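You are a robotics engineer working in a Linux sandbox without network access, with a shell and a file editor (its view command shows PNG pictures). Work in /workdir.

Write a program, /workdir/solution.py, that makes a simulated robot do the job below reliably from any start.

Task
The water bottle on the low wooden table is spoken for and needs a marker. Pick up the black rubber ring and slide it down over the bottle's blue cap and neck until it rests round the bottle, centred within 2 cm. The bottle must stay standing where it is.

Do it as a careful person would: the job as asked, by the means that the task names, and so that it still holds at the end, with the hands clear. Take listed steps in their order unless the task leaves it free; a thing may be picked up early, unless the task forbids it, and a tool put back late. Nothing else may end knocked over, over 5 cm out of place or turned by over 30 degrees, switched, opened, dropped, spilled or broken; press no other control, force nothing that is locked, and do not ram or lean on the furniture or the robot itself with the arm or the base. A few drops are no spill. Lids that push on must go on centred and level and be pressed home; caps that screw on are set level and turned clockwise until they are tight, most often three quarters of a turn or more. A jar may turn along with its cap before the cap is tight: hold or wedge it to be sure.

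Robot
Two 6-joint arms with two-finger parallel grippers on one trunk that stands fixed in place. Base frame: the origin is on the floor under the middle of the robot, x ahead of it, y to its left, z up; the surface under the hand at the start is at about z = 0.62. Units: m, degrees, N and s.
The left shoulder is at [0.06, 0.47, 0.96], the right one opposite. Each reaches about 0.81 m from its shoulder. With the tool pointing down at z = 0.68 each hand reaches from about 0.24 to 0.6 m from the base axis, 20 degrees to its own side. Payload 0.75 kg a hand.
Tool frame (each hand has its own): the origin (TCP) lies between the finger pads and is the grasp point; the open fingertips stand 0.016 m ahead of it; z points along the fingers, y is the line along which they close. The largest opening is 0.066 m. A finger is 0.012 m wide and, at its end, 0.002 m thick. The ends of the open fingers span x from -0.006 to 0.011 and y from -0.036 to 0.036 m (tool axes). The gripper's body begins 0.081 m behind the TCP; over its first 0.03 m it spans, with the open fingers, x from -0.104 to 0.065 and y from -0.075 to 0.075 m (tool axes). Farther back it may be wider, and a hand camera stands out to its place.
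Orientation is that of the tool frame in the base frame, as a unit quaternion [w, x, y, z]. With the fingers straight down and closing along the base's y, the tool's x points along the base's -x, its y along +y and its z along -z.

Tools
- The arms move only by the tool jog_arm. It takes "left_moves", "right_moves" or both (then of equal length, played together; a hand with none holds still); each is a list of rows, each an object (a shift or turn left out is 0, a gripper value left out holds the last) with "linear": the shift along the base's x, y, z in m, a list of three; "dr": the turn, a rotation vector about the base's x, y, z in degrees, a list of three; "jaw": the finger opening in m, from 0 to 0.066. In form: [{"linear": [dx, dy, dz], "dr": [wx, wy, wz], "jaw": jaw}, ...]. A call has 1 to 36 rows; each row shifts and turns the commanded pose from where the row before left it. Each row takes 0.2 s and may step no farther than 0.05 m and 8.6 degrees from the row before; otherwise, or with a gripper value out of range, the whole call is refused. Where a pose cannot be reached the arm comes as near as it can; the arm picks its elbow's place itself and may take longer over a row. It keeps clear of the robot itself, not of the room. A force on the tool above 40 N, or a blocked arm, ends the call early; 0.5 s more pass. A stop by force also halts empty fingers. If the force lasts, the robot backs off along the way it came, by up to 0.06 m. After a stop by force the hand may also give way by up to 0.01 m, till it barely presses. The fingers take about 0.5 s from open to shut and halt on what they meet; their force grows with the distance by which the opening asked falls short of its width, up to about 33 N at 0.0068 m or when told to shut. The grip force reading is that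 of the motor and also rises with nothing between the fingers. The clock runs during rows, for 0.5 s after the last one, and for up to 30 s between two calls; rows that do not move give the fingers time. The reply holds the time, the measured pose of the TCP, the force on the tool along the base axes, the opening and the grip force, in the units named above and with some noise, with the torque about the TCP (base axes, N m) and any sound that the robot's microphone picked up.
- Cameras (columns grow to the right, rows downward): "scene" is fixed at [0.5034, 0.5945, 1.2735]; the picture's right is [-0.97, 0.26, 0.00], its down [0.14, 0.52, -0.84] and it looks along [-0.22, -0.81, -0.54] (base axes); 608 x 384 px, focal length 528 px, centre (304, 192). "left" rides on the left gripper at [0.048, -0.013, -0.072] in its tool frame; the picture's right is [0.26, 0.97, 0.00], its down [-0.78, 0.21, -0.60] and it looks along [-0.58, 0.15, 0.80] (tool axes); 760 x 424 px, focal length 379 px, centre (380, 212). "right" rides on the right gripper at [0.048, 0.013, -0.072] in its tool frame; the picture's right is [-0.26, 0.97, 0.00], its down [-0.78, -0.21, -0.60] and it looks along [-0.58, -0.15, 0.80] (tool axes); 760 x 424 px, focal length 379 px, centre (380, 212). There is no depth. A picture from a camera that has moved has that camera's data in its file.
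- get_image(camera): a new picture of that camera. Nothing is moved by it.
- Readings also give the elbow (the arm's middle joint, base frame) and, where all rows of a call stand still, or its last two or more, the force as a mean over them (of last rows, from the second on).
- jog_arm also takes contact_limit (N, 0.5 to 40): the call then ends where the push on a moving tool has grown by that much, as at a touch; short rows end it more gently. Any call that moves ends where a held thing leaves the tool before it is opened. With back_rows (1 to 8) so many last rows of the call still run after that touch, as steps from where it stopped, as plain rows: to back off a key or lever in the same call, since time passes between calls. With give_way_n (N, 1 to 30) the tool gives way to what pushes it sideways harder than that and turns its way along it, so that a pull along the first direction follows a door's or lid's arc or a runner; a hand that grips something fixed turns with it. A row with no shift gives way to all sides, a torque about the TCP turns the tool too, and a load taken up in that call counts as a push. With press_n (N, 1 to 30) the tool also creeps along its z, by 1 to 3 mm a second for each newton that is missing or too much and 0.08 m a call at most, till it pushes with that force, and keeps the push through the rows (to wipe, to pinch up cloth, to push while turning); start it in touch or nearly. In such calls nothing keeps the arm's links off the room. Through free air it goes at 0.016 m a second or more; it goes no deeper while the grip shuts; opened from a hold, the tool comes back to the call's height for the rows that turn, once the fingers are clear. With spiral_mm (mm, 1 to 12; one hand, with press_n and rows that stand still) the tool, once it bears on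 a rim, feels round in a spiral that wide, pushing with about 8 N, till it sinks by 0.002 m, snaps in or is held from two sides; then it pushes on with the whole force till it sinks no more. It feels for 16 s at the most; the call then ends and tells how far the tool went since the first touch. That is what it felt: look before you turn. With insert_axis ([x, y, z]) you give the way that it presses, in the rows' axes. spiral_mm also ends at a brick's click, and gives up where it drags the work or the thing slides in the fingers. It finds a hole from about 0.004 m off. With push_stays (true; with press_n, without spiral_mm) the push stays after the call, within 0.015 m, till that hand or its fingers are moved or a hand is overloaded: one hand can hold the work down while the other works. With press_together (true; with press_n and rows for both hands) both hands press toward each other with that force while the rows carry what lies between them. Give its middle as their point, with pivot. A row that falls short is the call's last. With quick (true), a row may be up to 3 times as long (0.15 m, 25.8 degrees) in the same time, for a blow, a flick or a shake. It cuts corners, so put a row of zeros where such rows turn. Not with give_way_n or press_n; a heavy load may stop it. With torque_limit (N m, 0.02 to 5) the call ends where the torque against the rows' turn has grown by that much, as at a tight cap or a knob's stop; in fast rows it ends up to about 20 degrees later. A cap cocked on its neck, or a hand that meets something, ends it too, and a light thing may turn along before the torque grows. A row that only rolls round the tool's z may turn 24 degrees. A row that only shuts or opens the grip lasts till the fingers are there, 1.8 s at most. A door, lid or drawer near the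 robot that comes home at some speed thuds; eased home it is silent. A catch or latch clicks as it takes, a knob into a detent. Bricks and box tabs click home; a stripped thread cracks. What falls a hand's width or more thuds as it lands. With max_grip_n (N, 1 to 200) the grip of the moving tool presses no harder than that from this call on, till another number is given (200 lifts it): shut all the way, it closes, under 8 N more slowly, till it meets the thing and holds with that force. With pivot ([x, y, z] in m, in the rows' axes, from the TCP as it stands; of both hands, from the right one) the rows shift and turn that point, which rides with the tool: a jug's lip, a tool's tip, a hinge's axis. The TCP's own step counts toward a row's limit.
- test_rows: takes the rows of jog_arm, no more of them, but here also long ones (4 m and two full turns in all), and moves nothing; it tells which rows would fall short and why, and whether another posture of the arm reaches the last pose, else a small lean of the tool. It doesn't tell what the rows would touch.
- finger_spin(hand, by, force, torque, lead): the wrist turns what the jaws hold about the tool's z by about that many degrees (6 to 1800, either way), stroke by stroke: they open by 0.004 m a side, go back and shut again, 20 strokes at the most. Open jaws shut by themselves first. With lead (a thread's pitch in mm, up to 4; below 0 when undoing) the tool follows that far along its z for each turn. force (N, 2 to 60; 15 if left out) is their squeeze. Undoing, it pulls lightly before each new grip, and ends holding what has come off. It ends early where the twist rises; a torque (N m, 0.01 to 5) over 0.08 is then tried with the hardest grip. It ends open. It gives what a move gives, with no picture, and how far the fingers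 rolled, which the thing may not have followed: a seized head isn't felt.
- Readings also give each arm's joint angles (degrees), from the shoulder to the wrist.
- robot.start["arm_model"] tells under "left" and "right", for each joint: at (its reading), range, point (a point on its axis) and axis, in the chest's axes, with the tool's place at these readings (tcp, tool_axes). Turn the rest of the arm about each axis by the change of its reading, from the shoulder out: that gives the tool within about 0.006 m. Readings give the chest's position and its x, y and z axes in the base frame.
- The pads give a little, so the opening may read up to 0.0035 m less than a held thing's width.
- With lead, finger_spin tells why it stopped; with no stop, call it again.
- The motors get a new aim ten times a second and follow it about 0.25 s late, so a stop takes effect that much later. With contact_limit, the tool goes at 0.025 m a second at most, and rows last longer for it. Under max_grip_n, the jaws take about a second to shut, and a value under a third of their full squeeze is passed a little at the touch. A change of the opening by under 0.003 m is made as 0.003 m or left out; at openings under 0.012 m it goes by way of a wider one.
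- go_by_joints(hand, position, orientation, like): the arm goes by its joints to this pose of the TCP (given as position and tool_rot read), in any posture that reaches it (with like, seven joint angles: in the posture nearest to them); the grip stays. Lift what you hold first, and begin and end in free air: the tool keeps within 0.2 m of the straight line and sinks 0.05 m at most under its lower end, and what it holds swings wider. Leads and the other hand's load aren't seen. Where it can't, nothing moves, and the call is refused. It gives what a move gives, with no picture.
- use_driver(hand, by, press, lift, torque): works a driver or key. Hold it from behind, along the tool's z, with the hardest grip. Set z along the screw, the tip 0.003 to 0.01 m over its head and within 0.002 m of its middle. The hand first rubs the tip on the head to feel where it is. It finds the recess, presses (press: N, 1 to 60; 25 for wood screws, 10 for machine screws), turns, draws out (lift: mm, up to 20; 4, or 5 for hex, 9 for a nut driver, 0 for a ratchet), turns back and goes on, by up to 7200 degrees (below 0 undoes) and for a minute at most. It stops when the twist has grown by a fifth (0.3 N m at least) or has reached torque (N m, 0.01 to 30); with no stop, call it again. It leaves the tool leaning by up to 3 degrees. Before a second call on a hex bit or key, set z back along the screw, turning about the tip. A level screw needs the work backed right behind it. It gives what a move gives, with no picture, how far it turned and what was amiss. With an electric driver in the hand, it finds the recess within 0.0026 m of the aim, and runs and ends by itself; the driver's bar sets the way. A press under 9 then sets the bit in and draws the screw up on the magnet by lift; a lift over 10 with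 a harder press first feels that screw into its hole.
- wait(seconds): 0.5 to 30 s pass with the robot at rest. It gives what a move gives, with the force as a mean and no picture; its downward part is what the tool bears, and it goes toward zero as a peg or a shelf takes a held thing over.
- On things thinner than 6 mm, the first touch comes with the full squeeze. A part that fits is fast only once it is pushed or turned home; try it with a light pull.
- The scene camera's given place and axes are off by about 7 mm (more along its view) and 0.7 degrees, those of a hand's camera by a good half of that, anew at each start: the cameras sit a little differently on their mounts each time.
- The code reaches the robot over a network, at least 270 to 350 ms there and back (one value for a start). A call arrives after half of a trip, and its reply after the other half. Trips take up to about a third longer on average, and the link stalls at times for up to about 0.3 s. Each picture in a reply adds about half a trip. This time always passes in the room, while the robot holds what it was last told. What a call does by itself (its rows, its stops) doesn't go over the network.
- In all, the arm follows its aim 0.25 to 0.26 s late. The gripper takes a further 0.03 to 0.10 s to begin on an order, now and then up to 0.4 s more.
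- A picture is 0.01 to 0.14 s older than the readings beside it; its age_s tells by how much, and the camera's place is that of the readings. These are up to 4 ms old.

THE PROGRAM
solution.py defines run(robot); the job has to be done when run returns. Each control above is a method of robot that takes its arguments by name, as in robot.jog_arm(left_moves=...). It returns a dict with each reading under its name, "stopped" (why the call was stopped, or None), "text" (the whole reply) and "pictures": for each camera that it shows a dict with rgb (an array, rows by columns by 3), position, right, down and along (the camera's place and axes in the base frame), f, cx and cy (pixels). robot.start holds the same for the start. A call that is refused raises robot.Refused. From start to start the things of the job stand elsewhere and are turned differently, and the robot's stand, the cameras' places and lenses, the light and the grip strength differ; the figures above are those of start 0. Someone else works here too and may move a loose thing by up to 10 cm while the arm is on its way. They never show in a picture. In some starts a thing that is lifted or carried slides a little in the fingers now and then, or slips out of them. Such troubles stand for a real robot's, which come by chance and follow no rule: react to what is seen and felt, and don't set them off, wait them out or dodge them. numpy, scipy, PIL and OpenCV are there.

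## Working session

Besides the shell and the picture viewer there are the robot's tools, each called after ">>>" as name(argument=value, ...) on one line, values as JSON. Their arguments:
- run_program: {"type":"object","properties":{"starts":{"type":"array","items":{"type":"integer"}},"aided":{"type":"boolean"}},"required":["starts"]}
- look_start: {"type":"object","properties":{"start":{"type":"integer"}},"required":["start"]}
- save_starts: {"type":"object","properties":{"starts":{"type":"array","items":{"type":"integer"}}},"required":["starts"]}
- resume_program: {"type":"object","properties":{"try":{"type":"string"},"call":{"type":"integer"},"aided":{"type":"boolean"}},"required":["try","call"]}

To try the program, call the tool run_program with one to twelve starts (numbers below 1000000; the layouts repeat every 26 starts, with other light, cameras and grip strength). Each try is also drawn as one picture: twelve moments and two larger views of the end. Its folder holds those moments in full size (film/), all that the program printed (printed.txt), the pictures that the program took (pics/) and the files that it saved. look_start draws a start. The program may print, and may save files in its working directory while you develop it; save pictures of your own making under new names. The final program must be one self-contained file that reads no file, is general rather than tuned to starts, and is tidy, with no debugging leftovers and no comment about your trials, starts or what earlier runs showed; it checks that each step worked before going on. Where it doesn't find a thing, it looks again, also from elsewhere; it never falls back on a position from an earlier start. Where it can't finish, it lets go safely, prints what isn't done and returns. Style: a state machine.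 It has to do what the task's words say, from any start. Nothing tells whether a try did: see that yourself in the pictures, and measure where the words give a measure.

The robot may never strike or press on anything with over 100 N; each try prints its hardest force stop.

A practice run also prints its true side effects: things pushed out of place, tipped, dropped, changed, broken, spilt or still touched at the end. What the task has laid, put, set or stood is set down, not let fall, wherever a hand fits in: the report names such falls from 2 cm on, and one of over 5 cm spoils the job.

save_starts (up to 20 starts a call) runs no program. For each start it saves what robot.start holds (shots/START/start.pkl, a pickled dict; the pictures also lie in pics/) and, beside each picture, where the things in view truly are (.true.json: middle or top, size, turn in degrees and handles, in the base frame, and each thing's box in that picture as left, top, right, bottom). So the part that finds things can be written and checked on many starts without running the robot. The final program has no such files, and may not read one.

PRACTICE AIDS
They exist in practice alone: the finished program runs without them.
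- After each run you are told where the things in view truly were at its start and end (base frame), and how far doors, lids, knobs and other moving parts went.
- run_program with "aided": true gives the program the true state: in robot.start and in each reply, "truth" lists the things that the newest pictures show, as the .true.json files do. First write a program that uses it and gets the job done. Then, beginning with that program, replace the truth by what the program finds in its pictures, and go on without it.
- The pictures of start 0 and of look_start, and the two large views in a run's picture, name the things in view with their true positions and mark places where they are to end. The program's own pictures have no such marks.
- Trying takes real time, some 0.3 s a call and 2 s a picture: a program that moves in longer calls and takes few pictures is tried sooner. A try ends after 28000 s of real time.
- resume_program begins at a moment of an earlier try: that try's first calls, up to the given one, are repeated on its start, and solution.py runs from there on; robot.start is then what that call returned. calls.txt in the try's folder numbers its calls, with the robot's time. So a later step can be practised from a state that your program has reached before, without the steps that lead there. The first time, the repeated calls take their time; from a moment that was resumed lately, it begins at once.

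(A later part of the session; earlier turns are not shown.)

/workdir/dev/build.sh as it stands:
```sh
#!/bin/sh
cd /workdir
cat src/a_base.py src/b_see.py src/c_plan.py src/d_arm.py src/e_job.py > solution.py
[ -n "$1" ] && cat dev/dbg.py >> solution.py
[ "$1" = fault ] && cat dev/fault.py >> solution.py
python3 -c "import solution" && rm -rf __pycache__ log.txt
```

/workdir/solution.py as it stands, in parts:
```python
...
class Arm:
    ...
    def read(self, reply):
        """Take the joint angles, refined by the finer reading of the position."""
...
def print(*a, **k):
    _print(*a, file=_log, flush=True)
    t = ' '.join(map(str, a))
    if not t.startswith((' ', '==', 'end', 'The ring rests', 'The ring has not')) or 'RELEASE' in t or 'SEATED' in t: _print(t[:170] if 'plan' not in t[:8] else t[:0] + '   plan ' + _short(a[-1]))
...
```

```bash
cd /workdir && sh dev/build.sh && cp solution.py dev/solution_166.py && md5sum solution.py && wc -l solution.py && awk 'length>120{print FILENAME": "FNR}' solution.py; python3 - <<'E'
import ast,re
s=open('/workdir/solution.py').read(); t=ast.parse(s)
names=set()
for n in ast.walk(t):
    if isinstance(n,(ast.FunctionDef,ast.ClassDef)): names.add(n.name)
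    elif isinstance(n,ast.Name) and isinstance(n.ctx,ast.Store): names.add(n.id)
    elif isinstance(n,ast.Attribute) and isinstance(n.ctx,ast.Store): names.add(n.attr)
    elif isinstance(n,ast.arg): names.add(n.arg)
    elif isinstance(n,ast.alias): names.add(n.asname or n.name)
print('used once:',[n for n in names if len(re.findall(r'\b'+n+r'\b',s))<2])
print(re.findall(r'truth|open\(|pickle|debug|TODO|trial|sleep|FAULT',s))
E
diff dev/solution_145.py solution.py | head -90
```

```text
9db1aa220d670c59ddf935fb99f25889  solution.py
1340 solution.py
used once: []
[]
30c30
< RELEASE_GAP, RELEASE_PLAY = 0.0024, 0.001  # a touch while the ring is held would rock the bottle under it
---
> RELEASE_GAP, RELEASE_PLAY = 0.0023, 0.0009  # a touch while the ring is held would rock the bottle under it
832a833
>         self.left_at = None  # the seat over which it has left the fingers
834a836
>         self.resume = self.survey  # the state after a setback, once the empty hand is clear
846c848,850
<                     print("Not done: the ring is not on the bottle, and the arm cannot get clear.")
---
>                     print("Not done: the arm cannot get clear.")
>                     if self.resume != self.withdraw:
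>                         print("Not done: the ring has not been seen on the bottle.")
1079c1083
<                 arm.nudge(self.held_at, goal, gain=0)
---
>                 arm.nudge(self.held_at, goal + min(gap - RELEASE_PLAY, RELEASE_PLAY) * UP, gain=0)  # it may overshoot
1109a1114,1119
>         return self.lift_out
> 
>     def lift_out(self):
>         """Lift the fingers out of the ring."""
>         self.left_at, self.seat, self.resume = self.seat, None, self.verify
>         self.arm.rise(self.held_at, self.left_at[2] + 0.015)
1113,1116c1123,1124
<         """Lift the fingers out, and see that the ring stays on the cap."""
<         arm, seat = self.arm, self.seat
<         self.seat = None
<         arm.rise(self.held_at, seat[2] + 0.015)
---
>         """See that the ring stays on the cap, if need be from higher up and from either side."""
>         arm, axes, seat, self.resume = self.arm, self.arm.axes, self.left_at, self.survey
1118,1126c1126,1138
<         view = arm.look()
<         ring = locate_seated_ring(view, seat, arm.hidden(view))
<         if ring is None:
<             raise Setback("the ring is not on the cap")
<         miss, skew = view.base(ring.centre) - seat, angle_between(view.axes @ ring.normal, UP)
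<         print("The ring rests on the cap," if skew < 40 else "Not done: the ring hangs on the cap's rim,",
<               f"{1000 * np.linalg.norm(miss[:2]):.0f} mm off the bottle's axis and {skew:.0f} degrees off level.")
<         print("The ring has not gone down the neck: its hole is narrower than the cap.")
<         return self.withdraw
---
>         for sideways in (None, 0.0, 0.04, -0.04):
>             if sideways is not None:
>                 arm.move(self.held_at, self.sighting_place(seat, axes, TRAVEL_Z - CAP_Z, 0.0, sideways), axes)
>             view = arm.look()
>             ring = locate_seated_ring(view, seat, arm.hidden(view))
>             if ring is not None:
>                 miss, skew = view.base(ring.centre) - seat, angle_between(view.axes @ ring.normal, UP)
>                 print("The ring rests on the cap," if skew < 40 else "Not done: the ring hangs on the cap's rim,",
>                       f"{1000 * np.linalg.norm(miss[:2]):.0f} mm off its axis and {skew:.0f} degrees off level.")
>                 print("The ring has not gone down the neck: its hole is narrower than the cap.")
>                 self.resume = self.withdraw
>                 return self.withdraw
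>         raise Setback("the ring is not on the cap")
1132a1145
>             self.resume = self.survey
1136c1149
<         """Go on with the ring if the hand still has it; else get clear and look for it anew."""
---
>         """Go on with the ring if the hand still has it; else get clear first."""
1141c1154
<             return self.release if self.arm.jaw > 0 else self.verify
---
>             return self.release if self.arm.jaw > 0 else self.lift_out
1145c1158
<         return self.survey
---
>         return self.resume
```

>>> run_program(starts=[3060,3061,3062,3063,3064,3065,3066,3067,3068,3069,3070,3071])

```text
start 3060: the program ran to its end; ended at 123 s after 81 calls; force stops 0; side effects: none; picture: runs/166_start3060/film.png
truly, at the start (base frame, m): rubber sealing ring middle [0.384, 0.006, 0.623], turned -58.0 degrees; water bottle middle [0.557, 0.182, 0.733], turned 25.0 degrees
truly, at the end (base frame, m): rubber sealing ring middle [0.557, 0.181, 0.849], turned -32.0 degrees; water bottle middle [0.557, 0.182, 0.733], turned 25.0 degrees
The ring rests on the cap, 1 mm off its axis and 3 degrees off level.
The ring has not gone down the neck: its hole is narrower than the cap.

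start 3061: the program ran to its end; ended at 128 s after 81 calls; force stops 0; side effects: none; picture: runs/166_start3061/film.png
truly, at the start (base frame, m): rubber sealing ring middle [0.439, -0.006, 0.623], turned 52.0 degrees; water bottle middle [0.343, 0.124, 0.733], turned -100.0 degrees
truly, at the end (base frame, m): rubber sealing ring middle [0.342, 0.124, 0.849], turned 67.0 degrees; water bottle middle [0.343, 0.124, 0.733], turned -100.0 degrees
The ring rests on the cap, 1 mm off its axis and 3 degrees off level.
The ring has not gone down the neck: its hole is narrower than the cap.

start 3062: the program ran to its end; ended at 179 s after 113 calls; force stops 0; side effects: none; picture: runs/166_start3062/film.png
truly, at the start (base frame, m): rubber sealing ring middle [0.288, 0.015, 0.623], turned -98.0 degrees; water bottle middle [0.499, 0.095, 0.733], turned 108.0 degrees; copper washer middle [0.374, -0.25, 0.622], turned 90.0 degrees
truly, at the end (base frame, m): rubber sealing ring middle [0.499, 0.096, 0.849], turned 5.0 degrees; water bottle middle [0.499, 0.095, 0.733], turned 108.0 degrees; napkin middle [0.449, 0.85, 0.622], its own corners [[0.579, 0.79, 0.621], [0.577, 0.796, 0.622], [0.571, 0.791, 0.623], [0.568, 0.787, 0.624]], 26% lying open
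The ring rests on the cap, 1 mm off its axis and 2 degrees off level.
The ring has not gone down the neck: its hole is narrower than the cap.

start 3063: the program ran to its end; ended at 202 s after 128 calls; force stops 0; side effects: none; picture: runs/166_start3063/film.png
truly, at the start (base frame, m): rubber sealing ring middle [0.387, -0.031, 0.623], turned -102.0 degrees; water bottle middle [0.448, -0.099, 0.733], turned -148.0 degrees; copper washer middle [0.556, 0.146, 0.622], turned -135.0 degrees
truly, at the end (base frame, m): rubber sealing ring middle [0.447, -0.1, 0.848], turned 37.0 degrees; water bottle middle [0.448, -0.099, 0.733], turned -148.0 degrees
The ring rests on the cap, 1 mm off its axis and 10 degrees off level.
The ring has not gone down the neck: its hole is narrower than the cap.

start 3064: the program ran to its end; ended at 241 s after 167 calls; force stops 0; side effects: none; picture: runs/166_start3064/film.png
truly, at the start (base frame, m): rubber sealing ring middle [0.38, 0.047, 0.623], turned -119.0 degrees; water bottle middle [0.474, 0.005, 0.733], turned 8.0 degrees
truly, at the end (base frame, m): rubber sealing ring middle [0.475, 0.003, 0.848], turned -178.0 degrees; water bottle middle [0.474, 0.005, 0.733], turned 8.0 degrees; napkin middle [0.351, -0.8, 0.622], its own corners [[0.221, -0.739, 0.621], [0.223, -0.745, 0.622], [0.229, -0.741, 0.623], [0.231, -0.737, 0.624]], 26% lying open
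The ring rests on the cap, 3 mm off its axis and 13 degrees off level.
The ring has not gone down the neck: its hole is narrower than the cap.

start 3065: the program ran to its end; ended at 109 s after 66 calls; force stops 0; side effects: none; picture: runs/166_start3065/film.png
truly, at the start (base frame, m): rubber sealing ring middle [0.365, 0.075, 0.623], turned 25.0 degrees; water bottle middle [0.303, 0.319, 0.733], turned 91.0 degrees; copper washer middle [0.41, -0.051, 0.622], turned 90.0 degrees
truly, at the end (base frame, m): rubber sealing ring middle [0.303, 0.318, 0.849], turned 44.0 degrees; water bottle middle [0.303, 0.319, 0.733], turned 91.0 degrees; napkin middle [0.349, 0.9, 0.622], its own corners [[0.479, 0.84, 0.621], [0.477, 0.846, 0.622], [0.471, 0.841, 0.623], [0.468, 0.837, 0.624]], 26% lying open
The ring rests on the cap, 1 mm off its axis and 1 degrees off level.
The ring has not gone down the neck: its hole is narrower than the cap.

start 3066: the program ran to its end; ended at 223 s after 144 calls; force stops 0; side effects: none; picture: runs/166_start3066/film.png
truly, at the start (base frame, m): rubber sealing ring middle [0.36, -0.075, 0.623], turned -37.0 degrees; water bottle middle [0.411, 0.364, 0.733], turned -16.0 degrees; copper washer middle [0.46, -0.104, 0.622], turned 90.0 degrees
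truly, at the end (base frame, m): rubber sealing ring middle [0.411, 0.364, 0.849], turned 25.0 degrees; water bottle middle [0.411, 0.364, 0.733], turned -16.0 degrees
The ring rests on the cap, 0 mm off its axis and 0 degrees off level.
The ring has not gone down the neck: its hole is narrower than the cap.

start 3067: the program ran to its end; ended at 236 s after 150 calls; force stops 0; side effects: none; picture: runs/166_start3067/film.png
truly, at the start (base frame, m): rubber sealing ring middle [0.569, -0.138, 0.623], turned 132.0 degrees; water bottle middle [0.301, 0.151, 0.733], turned 45.0 degrees; copper washer middle [0.46, -0.242, 0.622], turned 90.0 degrees
truly, at the end (base frame, m): rubber sealing ring middle [0.302, 0.151, 0.849], turned 164.0 degrees; water bottle middle [0.301, 0.151, 0.733], turned 45.0 degrees; napkin middle [0.399, 0.95, 0.622], its own corners [[0.529, 0.889, 0.621], [0.527, 0.895, 0.622], [0.521, 0.891, 0.623], [0.519, 0.887, 0.624]], 26% lying open
The ring rests on the cap, 0 mm off its axis and 1 degrees off level.
The ring has not gone down the neck: its hole is narrower than the cap.

start 3068: the program ran to its end; ended at 202 s after 129 calls; force stops 0; side effects: none; picture: runs/166_start3068/film.png
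truly, at the start (base frame, m): rubber sealing ring middle [0.362, 0.0, 0.623], turned 124.0 degrees; water bottle middle [0.513, 0.015, 0.733], turned -29.0 degrees; copper washer middle [0.399, -0.187, 0.622], turned 45.0 degrees
truly, at the end (base frame, m): rubber sealing ring middle [0.512, 0.014, 0.849], turned 123.0 degrees; water bottle middle [0.513, 0.015, 0.733], turned -29.0 degrees
The ring rests on the cap, 1 mm off its axis and 3 degrees off level.
The ring has not gone down the neck: its hole is narrower than the cap.

start 3069: the program ran to its end; ended at 97 s after 58 calls; force stops 0; side effects: none; picture: runs/166_start3069/film.png
truly, at the start (base frame, m): rubber sealing ring middle [0.355, -0.058, 0.623], turned 73.0 degrees; water bottle middle [0.524, 0.057, 0.733], turned 72.0 degrees
truly, at the end (base frame, m): rubber sealing ring middle [0.524, 0.057, 0.849], turned 76.0 degrees; water bottle middle [0.524, 0.057, 0.733], turned 72.0 degrees
The ring rests on the cap, 0 mm off its axis and 0 degrees off level.
The ring has not gone down the neck: its hole is narrower than the cap.

start 3070: the program ran to its end; ended at 146 s after 96 calls; force stops 0; side effects: none; picture: runs/166_start3070/film.png
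truly, at the start (base frame, m): rubber sealing ring middle [0.339, 0.007, 0.623], turned 46.0 degrees; water bottle middle [0.361, -0.1, 0.733], turned 115.0 degrees
truly, at the end (base frame, m): rubber sealing ring middle [0.363, -0.102, 0.848], turned 75.0 degrees; water bottle middle [0.361, -0.1, 0.733], turned 115.0 degrees
The ring rests on the cap, 2 mm off its axis and 9 degrees off level.
The ring has not gone down the neck: its hole is narrower than the cap.

start 3071: the program ran to its end; ended at 245 s after 147 calls; force stops 0; side effects: none; picture: runs/166_start3071/film.png
truly, at the start (base frame, m): rubber sealing ring middle [0.256, -0.238, 0.623], turned -103.0 degrees; water bottle middle [0.446, 0.127, 0.733], turned 46.0 degrees
truly, at the end (base frame, m): rubber sealing ring middle [0.444, 0.128, 0.848], turned -74.0 degrees; water bottle middle [0.446, 0.127, 0.733], turned 46.0 degrees
Setback: the plan does not suit the place where the ring truly lies.
The ring rests on the cap, 2 mm off its axis and 18 degrees off level.
The ring has not gone down the neck: its hole is narrower than the cap.
```

>>> run_program(starts=[3072,3073,3074,3075,3076,3077,3078])

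```text
start 3072: the program ran to its end; ended at 141 s after 92 calls; force stops 0; side effects: none; picture: runs/167_start3072/film.png
truly, at the start (base frame, m): rubber sealing ring middle [0.312, 0.096, 0.623], turned -128.0 degrees; water bottle middle [0.281, 0.175, 0.733], turned 70.0 degrees; copper washer middle [0.41, -0.077, 0.622], turned 90.0 degrees
truly, at the end (base frame, m): rubber sealing ring middle [0.279, 0.175, 0.848], turned -157.0 degrees; water bottle middle [0.281, 0.175, 0.733], turned 70.0 degrees; napkin middle [0.349, 0.85, 0.622], its own corners [[0.479, 0.789, 0.621], [0.477, 0.795, 0.622], [0.471, 0.791, 0.623], [0.469, 0.787, 0.624]], 26% lying open
The ring rests on the cap, 2 mm off its axis and 13 degrees off level.
The ring has not gone down the neck: its hole is narrower than the cap.

start 3073: the program ran to its end; ended at 263 s after 167 calls; force stops 0; side effects: none; picture: runs/167_start3073/film.png
truly, at the start (base frame, m): rubber sealing ring middle [0.381, -0.137, 0.623], turned -128.0 degrees; water bottle middle [0.462, 0.117, 0.733], turned 171.0 degrees
truly, at the end (base frame, m): rubber sealing ring middle [0.462, 0.117, 0.849], turned -110.0 degrees; water bottle middle [0.462, 0.117, 0.733], turned 171.0 degrees
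The ring rests on the cap, 0 mm off its axis and 2 degrees off level.
The ring has not gone down the neck: its hole is narrower than the cap.

start 3074: the program ran to its end; ended at 114 s after 70 calls; force stops 0; side effects: none; picture: runs/167_start3074/film.png
truly, at the start (base frame, m): rubber sealing ring middle [0.474, 0.153, 0.623], turned 143.0 degrees; water bottle middle [0.397, 0.176, 0.733], turned 6.0 degrees; copper washer middle [0.46, -0.129, 0.622], turned 90.0 degrees
truly, at the end (base frame, m): rubber sealing ring middle [0.397, 0.176, 0.849], turned 81.0 degrees; water bottle middle [0.397, 0.176, 0.733], turned 6.0 degrees; napkin middle [0.399, 0.85, 0.622], its own corners [[0.529, 0.789, 0.621], [0.527, 0.795, 0.622], [0.521, 0.791, 0.623], [0.519, 0.787, 0.624]], 26% lying open
The ring rests on the cap, 0 mm off its axis and 0 degrees off level.
The ring has not gone down the neck: its hole is narrower than the cap.

start 3075: the program ran to its end; ended at 113 s after 69 calls; force stops 0; side effects: none; picture: runs/167_start3075/film.png
truly, at the start (base frame, m): rubber sealing ring middle [0.418, 0.02, 0.623], turned -10.0 degrees; water bottle middle [0.319, 0.191, 0.733], turned -60.0 degrees
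truly, at the end (base frame, m): rubber sealing ring middle [0.319, 0.191, 0.849], turned -18.0 degrees; water bottle middle [0.319, 0.191, 0.733], turned -60.0 degrees
The ring rests on the cap, 1 mm off its axis and 1 degrees off level.
The ring has not gone down the neck: its hole is narrower than the cap.

start 3076: the program ran to its end; ended at 222 s after 124 calls; force stops 0; side effects: none; picture: runs/167_start3076/film.png
truly, at the start (base frame, m): rubber sealing ring middle [0.347, -0.076, 0.623], turned -61.0 degrees; water bottle middle [0.273, 0.249, 0.733], turned -76.0 degrees
truly, at the end (base frame, m): rubber sealing ring middle [0.272, 0.248, 0.849], turned -82.0 degrees; water bottle middle [0.273, 0.249, 0.733], turned -77.0 degrees; napkin middle [0.349, 0.8, 0.622], its own corners [[0.479, 0.739, 0.621], [0.477, 0.745, 0.622], [0.471, 0.741, 0.623], [0.469, 0.737, 0.624]], 26% lying open
Setback: the plan does not suit the place where the ring truly lies.
The ring rests on the cap, 1 mm off its axis and 3 degrees off level.
The ring has not gone down the neck: its hole is narrower than the cap.

start 3077: the program ran to its end; ended at 113 s after 69 calls; force stops 0; side effects: none; picture: runs/167_start3077/film.png
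truly, at the start (base frame, m): rubber sealing ring middle [0.35, 0.002, 0.623], turned 135.0 degrees; water bottle middle [0.4, 0.184, 0.733], turned -10.0 degrees
truly, at the end (base frame, m): rubber sealing ring middle [0.4, 0.184, 0.849], turned 143.0 degrees; water bottle middle [0.4, 0.184, 0.733], turned -10.0 degrees
The ring rests on the cap, 0 mm off its axis and 1 degrees off level.
The ring has not gone down the neck: its hole is narrower than the cap.

start 3078: the program ran to its end; ended at 283 s after 142 calls; force stops 0; side effects: none; picture: runs/167_start3078/film.png
truly, at the start (base frame, m): rubber sealing ring middle [0.446, -0.115, 0.623], turned 89.0 degrees; water bottle middle [0.498, 0.064, 0.733], turned 103.0 degrees
truly, at the end (base frame, m): rubber sealing ring middle [0.498, 0.064, 0.849], turned 140.0 degrees; water bottle middle [0.498, 0.064, 0.733], turned 103.0 degrees
Setback: the plan does not suit the place where the ring truly lies.
Setback: the ring is not in the fingers.
The ring rests on the cap, 1 mm off its axis and 1 degrees off level.
The ring has not gone down the neck: its hole is narrower than the cap.
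```

>>> run_program(starts=[3079,3080,3081,3082,3083,3084,3085])

```text
start 3079: the program ran to its end; ended at 135 s after 89 calls; force stops 0; side effects: none; picture: runs/168_start3079/film.png
truly, at the start (base frame, m): rubber sealing ring middle [0.346, 0.005, 0.623], turned 155.0 degrees; water bottle middle [0.42, 0.41, 0.733], turned 156.0 degrees; copper washer middle [0.46, -0.076, 0.622], turned 90.0 degrees
truly, at the end (base frame, m): rubber sealing ring middle [0.422, 0.408, 0.848], turned -166.0 degrees; water bottle middle [0.42, 0.41, 0.733], turned 157.0 degrees; napkin middle [0.399, 0.9, 0.622], its own corners [[0.529, 0.839, 0.621], [0.527, 0.845, 0.622], [0.521, 0.841, 0.623], [0.519, 0.837, 0.624]], 26% lying open
The ring rests on the cap, 2 mm off its axis and 17 degrees off level.
The ring has not gone down the neck: its hole is narrower than the cap.

start 3080: the program ran to its end; ended at 94 s after 55 calls; force stops 0; side effects: none; picture: runs/168_start3080/film.png
truly, at the start (base frame, m): rubber sealing ring middle [0.4, 0.089, 0.623], turned 18.0 degrees; water bottle middle [0.324, 0.18, 0.733], turned 28.0 degrees; copper washer middle [0.462, -0.2, 0.622], turned 90.0 degrees
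truly, at the end (base frame, m): rubber sealing ring middle [0.323, 0.18, 0.849], turned -12.0 degrees; water bottle middle [0.324, 0.18, 0.733], turned 28.0 degrees
The ring rests on the cap, 0 mm off its axis and 2 degrees off level.
The ring has not gone down the neck: its hole is narrower than the cap.

start 3081: the program ran to its end; ended at 148 s after 93 calls; force stops 0; side effects: none; picture: runs/168_start3081/film.png
truly, at the start (base frame, m): rubber sealing ring middle [0.466, -0.159, 0.623], turned 102.0 degrees; water bottle middle [0.332, -0.001, 0.733], turned 84.0 degrees
truly, at the end (base frame, m): rubber sealing ring middle [0.332, -0.001, 0.849], turned 125.0 degrees; water bottle middle [0.332, -0.001, 0.733], turned 84.0 degrees
The ring rests on the cap, 1 mm off its axis and 1 degrees off level.
The ring has not gone down the neck: its hole is narrower than the cap.

start 3082: the program ran to its end; ended at 167 s after 111 calls; force stops 0; side effects: none; picture: runs/168_start3082/film.png
truly, at the start (base frame, m): rubber sealing ring middle [0.307, -0.035, 0.623], turned -121.0 degrees; water bottle middle [0.496, 0.101, 0.733], turned 123.0 degrees; copper washer middle [0.46, -0.131, 0.622], turned 90.0 degrees
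truly, at the end (base frame, m): rubber sealing ring middle [0.495, 0.102, 0.849], turned -93.0 degrees; water bottle middle [0.496, 0.101, 0.733], turned 124.0 degrees; napkin middle [0.399, 0.85, 0.622], its own corners [[0.529, 0.789, 0.621], [0.527, 0.795, 0.622], [0.521, 0.791, 0.623], [0.519, 0.787, 0.624]], 26% lying open
Setback: the plan does not suit the place where the ring truly lies.
The ring rests on the cap, 1 mm off its axis and 7 degrees off level.
The ring has not gone down the neck: its hole is narrower than the cap.

start 3083: the program ran to its end; ended at 204 s after 127 calls; force stops 0; side effects: none; picture: runs/168_start3083/film.png
truly, at the start (base frame, m): rubber sealing ring middle [0.495, -0.051, 0.623], turned 39.0 degrees; water bottle middle [0.393, 0.293, 0.733], turned -33.0 degrees; copper washer middle [0.41, -0.134, 0.622], turned 90.0 degrees
truly, at the end (base frame, m): rubber sealing ring middle [0.392, 0.293, 0.849], turned -30.0 degrees; water bottle middle [0.393, 0.293, 0.733], turned -33.0 degrees
Setback: the right arm was stopped: stopped in row 11 (right hand): the held thing left the tool; the commanded pose is now the measured one.
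Setback: the ring is not in the fingers.
The ring rests on the cap, 1 mm off its axis and 5 degrees off level.
The ring has not gone down the neck: its hole is narrower than the cap.

start 3084: the program ran to its end; ended at 164 s after 90 calls; force stops 0; side effects: none; picture: runs/168_start3084/film.png
truly, at the start (base frame, m): rubber sealing ring middle [0.408, -0.172, 0.623], turned 77.0 degrees; water bottle middle [0.457, 0.088, 0.733], turned -121.0 degrees; copper washer middle [0.46, -0.238, 0.622], turned 90.0 degrees
truly, at the end (base frame, m): rubber sealing ring middle [0.457, 0.089, 0.849], turned -170.0 degrees; water bottle middle [0.457, 0.088, 0.733], turned -121.0 degrees
The ring rests on the cap, 1 mm off its axis and 4 degrees off level.
The ring has not gone down the neck: its hole is narrower than the cap.

start 3085: the program ran to its end; ended at 292 s after 181 calls; force stops 0; side effects: none; picture: runs/168_start3085/film.png
truly, at the start (base frame, m): rubber sealing ring middle [0.402, -0.145, 0.623], turned 146.0 degrees; water bottle middle [0.505, 0.045, 0.733], turned 61.0 degrees; copper washer middle [0.504, -0.25, 0.622], turned 90.0 degrees
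truly, at the end (base frame, m): rubber sealing ring middle [0.504, 0.045, 0.849], turned -178.0 degrees; water bottle middle [0.505, 0.045, 0.733], turned 62.0 degrees
Setback: the ring has slid in the fingers.
Setback: the ring has slid in the fingers.
The ring rests on the cap, 0 mm off its axis and 2 degrees off level.
The ring has not gone down the neck: its hole is narrower than the cap.
```

```bash
cd /workdir && md5sum solution.py dev/solution_166.py && wc -l solution.py && python -c "import ast;ast.parse(open('solution.py').read());print('ok')" && ls runs | tail -30 && ls runs/168_start3085 && sed -n 1,60p solution.py
```

```text
9db1aa220d670c59ddf935fb99f25889  solution.py
9db1aa220d670c59ddf935fb99f25889  dev/solution_166.py
1340 solution.py
ok
165_start3042
165_start3043
165_start3045
165_start3046
166_start3060
166_start3061
166_start3062
166_start3063
166_start3064
166_start3065
166_start3066
166_start3067
166_start3068
166_start3069
166_start3070
166_start3071
167_start3072
167_start3073
167_start3074
167_start3075
167_start3076
167_start3077
167_start3078
168_start3079
168_start3080
168_start3081
168_start3082
168_start3083
168_start3084
168_start3085
calls.txt
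film
film.png
pics
printed.txt
solution.py
"""Put the black rubber ring on the water bottle, level and centred on its blue cap.

The job is a state machine (class Job). The scene camera tells roughly where the ring and the cap
are. All fine work is done from the hand camera, which sees fingertips, ring and cap in one picture,
so that the errors of the arm's readings drop out. The ring is taken by its wall, with one finger in
the hole, so that it stays round. Lengths are in m and angles in degrees.
"""
from collections import namedtuple
from functools import partial

import cv2
import numpy as np
from scipy import ndimage
from scipy.optimize import least_squares
from scipy.spatial.transform import Rotation

UP = np.array([0.0, 0.0, 1.0])
LEVEL = np.array([1.0, 1.0, 0.0])
TABLE_Z = 0.62

RING_RADIUS = 0.0154  # of the wall's centre line
RING_HALF = 0.0025  # half the wall's width and height
RING_CHAMFER = 0.0012
RING_Z = TABLE_Z + RING_HALF

CAP_Z = TABLE_Z + 0.225  # height of the cap's upper rim
CAP_TOP_RADIUS, CAP_SKIRT_RADIUS, CAP_HEIGHT, CAP_SIDES = 0.0143, 0.0153, 0.0077, 10
CAP_CROWN = 0.0018  # of its middle over the rim
SEAT_HEIGHT = 0.0033  # of the ring's middle over the rim, when the ring comes to bear
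RELEASE_GAP, RELEASE_PLAY = 0.0023, 0.0009  # a touch while the ring is held would rock the bottle under it

JAW_WIDE = 0.066
JAW_OPEN = 0.050
JAW_ASTRIDE = 0.030  # with the ring's wall between the fingers, one of them is in the middle of the hole
JAW_RELEASE = 0.016
GRIP_FORCE = 6.0  # N; a harder grip squeezes the wall out
LEAST_OPENING, MOST_OPENING = 0.0025, 0.010  # of fingers that hold the wall
FIRM_OPENING = 0.0051  # the fingers close further than this as the wall slides toward their ends
TIP = np.array([0.0025, 0.0, 0.016])  # middle of the fingertips' ends, tool axes
GRASP_ASIDE = 0.0149  # from there to the middle of a ring that is held by its wall
TIP_HALF_WIDTH = 0.005
TIP_CLEARANCE = 0.001  # over the table, as the fingers close
TOUCH_FORCE = 3.0  # N, beyond what friction shows in free air
USUAL_FRICTION = 6.0  # N, as the arm creeps down at the cap's height

TRAVEL_Z = CAP_Z + 0.055  # fingertip height at which the hand passes over the bottle
HOVER = np.array([0.015, 0.0, -0.06])  # from a thing to the fingertips at the first close look, tool axes


def unit(v):
    return v / np.linalg.norm(v, axis=-1, keepdims=True)


def grid(*steps):
    return np.stack(np.meshgrid(*steps), -1).reshape(-1, len(steps))


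def turn(axis, degrees):
    """Rotation matrices about 'x', 'y' or 'z', one for each angle."""
    vector = np.multiply.outer(np.radians(degrees), np.eye(3)["xyz".index(axis)])
```

View /workdir/runs/168_start3085/film.png

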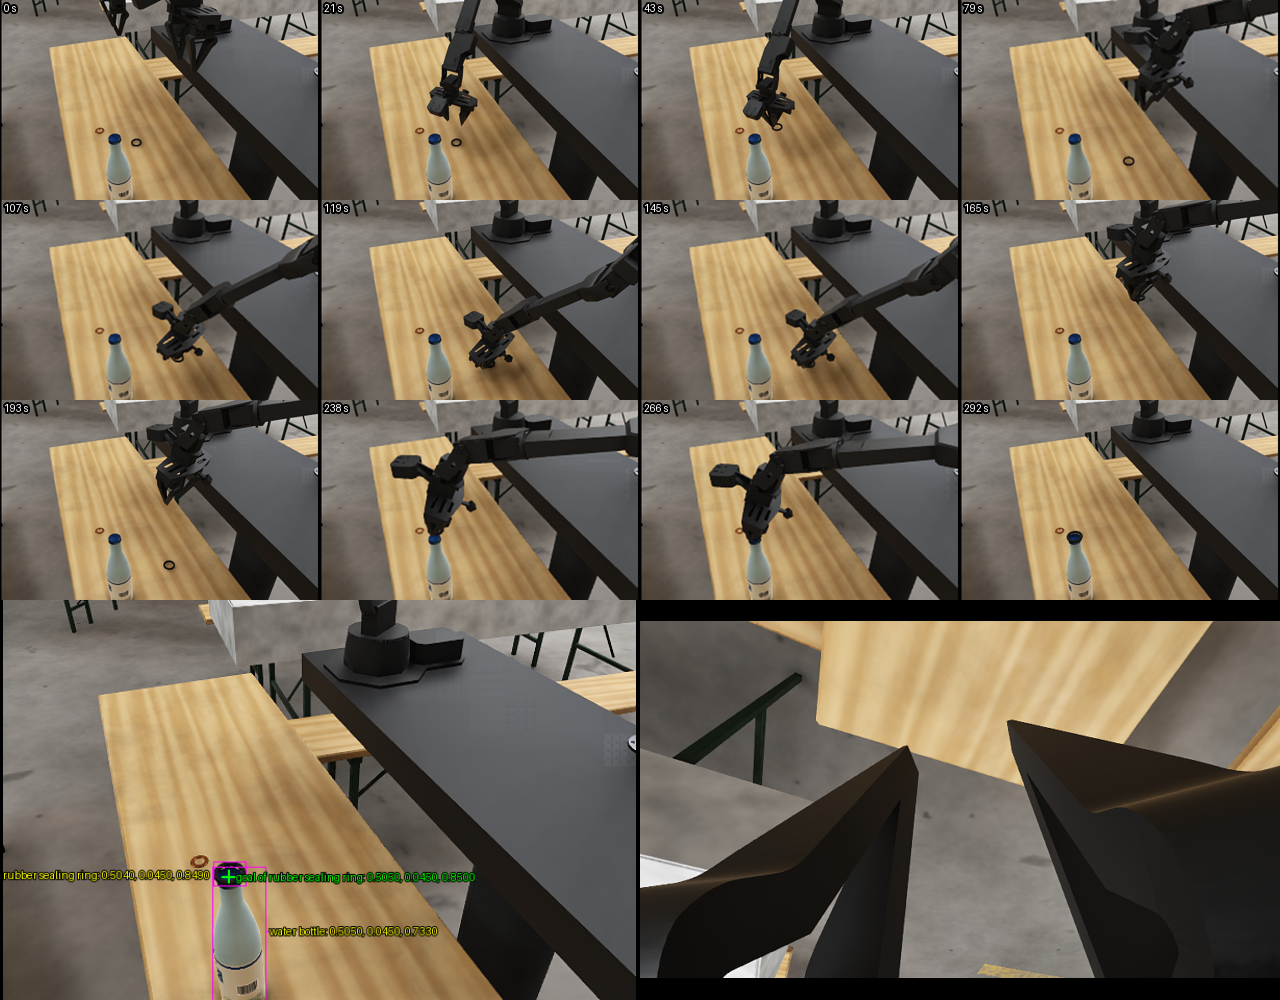

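```bash
cd /workdir && for d in runs/16[678]_*; do echo "$d $(md5sum < $d/solution.py | cut -c1-8) :: $(tail -1 $d/printed.txt)"; done; echo; cat runs/168_start3085/printed.txt; echo; cat runs/168_start3083/printed.txt; echo; cat runs/167_start3078/printed.txt
```

```text
runs/166_start3060 9db1aa22 :: The ring has not gone down the neck: its hole is narrower than the cap.
runs/166_start3061 9db1aa22 :: The ring has not gone down the neck: its hole is narrower than the cap.
runs/166_start3062 9db1aa22 :: The ring has not gone down the neck: its hole is narrower than the cap.
runs/166_start3063 9db1aa22 :: The ring has not gone down the neck: its hole is narrower than the cap.
runs/166_start3064 9db1aa22 :: The ring has not gone down the neck: its hole is narrower than the cap.
runs/166_start3065 9db1aa22 :: The ring has not gone down the neck: its hole is narrower than the cap.
runs/166_start3066 9db1aa22 :: The ring has not gone down the neck: its hole is narrower than the cap.
runs/166_start3067 9db1aa22 :: The ring has not gone down the neck: its hole is narrower than the cap.
runs/166_start3068 9db1aa22 :: The ring has not gone down the neck: its hole is narrower than the cap.
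runs/166_start3069 9db1aa22 :: The ring has not gone down the neck: its hole is narrower than the cap.
runs/166_start3070 9db1aa22 :: The ring has not gone down the neck: its hole is narrower than the cap.
runs/166_start3071 9db1aa22 :: The ring has not gone down the neck: its hole is narrower than the cap.
runs/167_start3072 9db1aa22 :: The ring has not gone down the neck: its hole is narrower than the cap.
runs/167_start3073 9db1aa22 :: The ring has not gone down the neck: its hole is narrower than the cap.
runs/167_start3074 9db1aa22 :: The ring has not gone down the neck: its hole is narrower than the cap.
runs/167_start3075 9db1aa22 :: The ring has not gone down the neck: its hole is narrower than the cap.
runs/167_start3076 9db1aa22 :: The ring has not gone down the neck: its hole is narrower than the cap.
runs/167_start3077 9db1aa22 :: The ring has not gone down the neck: its hole is narrower than the cap.
runs/167_start3078 9db1aa22 :: The ring has not gone down the neck: its hole is narrower than the cap.
runs/168_start3079 9db1aa22 :: The ring has not gone down the neck: its hole is narrower than the cap.
runs/168_start3080 9db1aa22 :: The ring has not gone down the neck: its hole is narrower than the cap.
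runs/168_start3081 9db1aa22 :: The ring has not gone down the neck: its hole is narrower than the cap.
runs/168_start3082 9db1aa22 :: The ring has not gone down the neck: its hole is narrower than the cap.
runs/168_start3083 9db1aa22 :: The ring has not gone down the neck: its hole is narrower than the cap.
runs/168_start3084 9db1aa22 :: The ring has not gone down the neck: its hole is narrower than the cap.
runs/168_start3085 9db1aa22 :: The ring has not gone down the neck: its hole is narrower than the cap.

Setback: the ring has slid in the fingers.
Setback: the ring has slid in the fingers.
The ring rests on the cap, 0 mm off its axis and 2 degrees off level.
The ring has not gone down the neck: its hole is narrower than the cap.

Setback: the right arm was stopped: stopped in row 11 (right hand): the held thing left the tool; the commanded pose is now the measured one.
Setback: the ring is not in the fingers.
The ring rests on the cap, 1 mm off its axis and 5 degrees off level.
The ring has not gone down the neck: its hole is narrower than the cap.

Setback: the plan does not suit the place where the ring truly lies.
Setback: the ring is not in the fingers.
The ring rests on the cap, 1 mm off its axis and 1 degrees off level.
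The ring has not gone down the neck: its hole is narrower than the cap.
```

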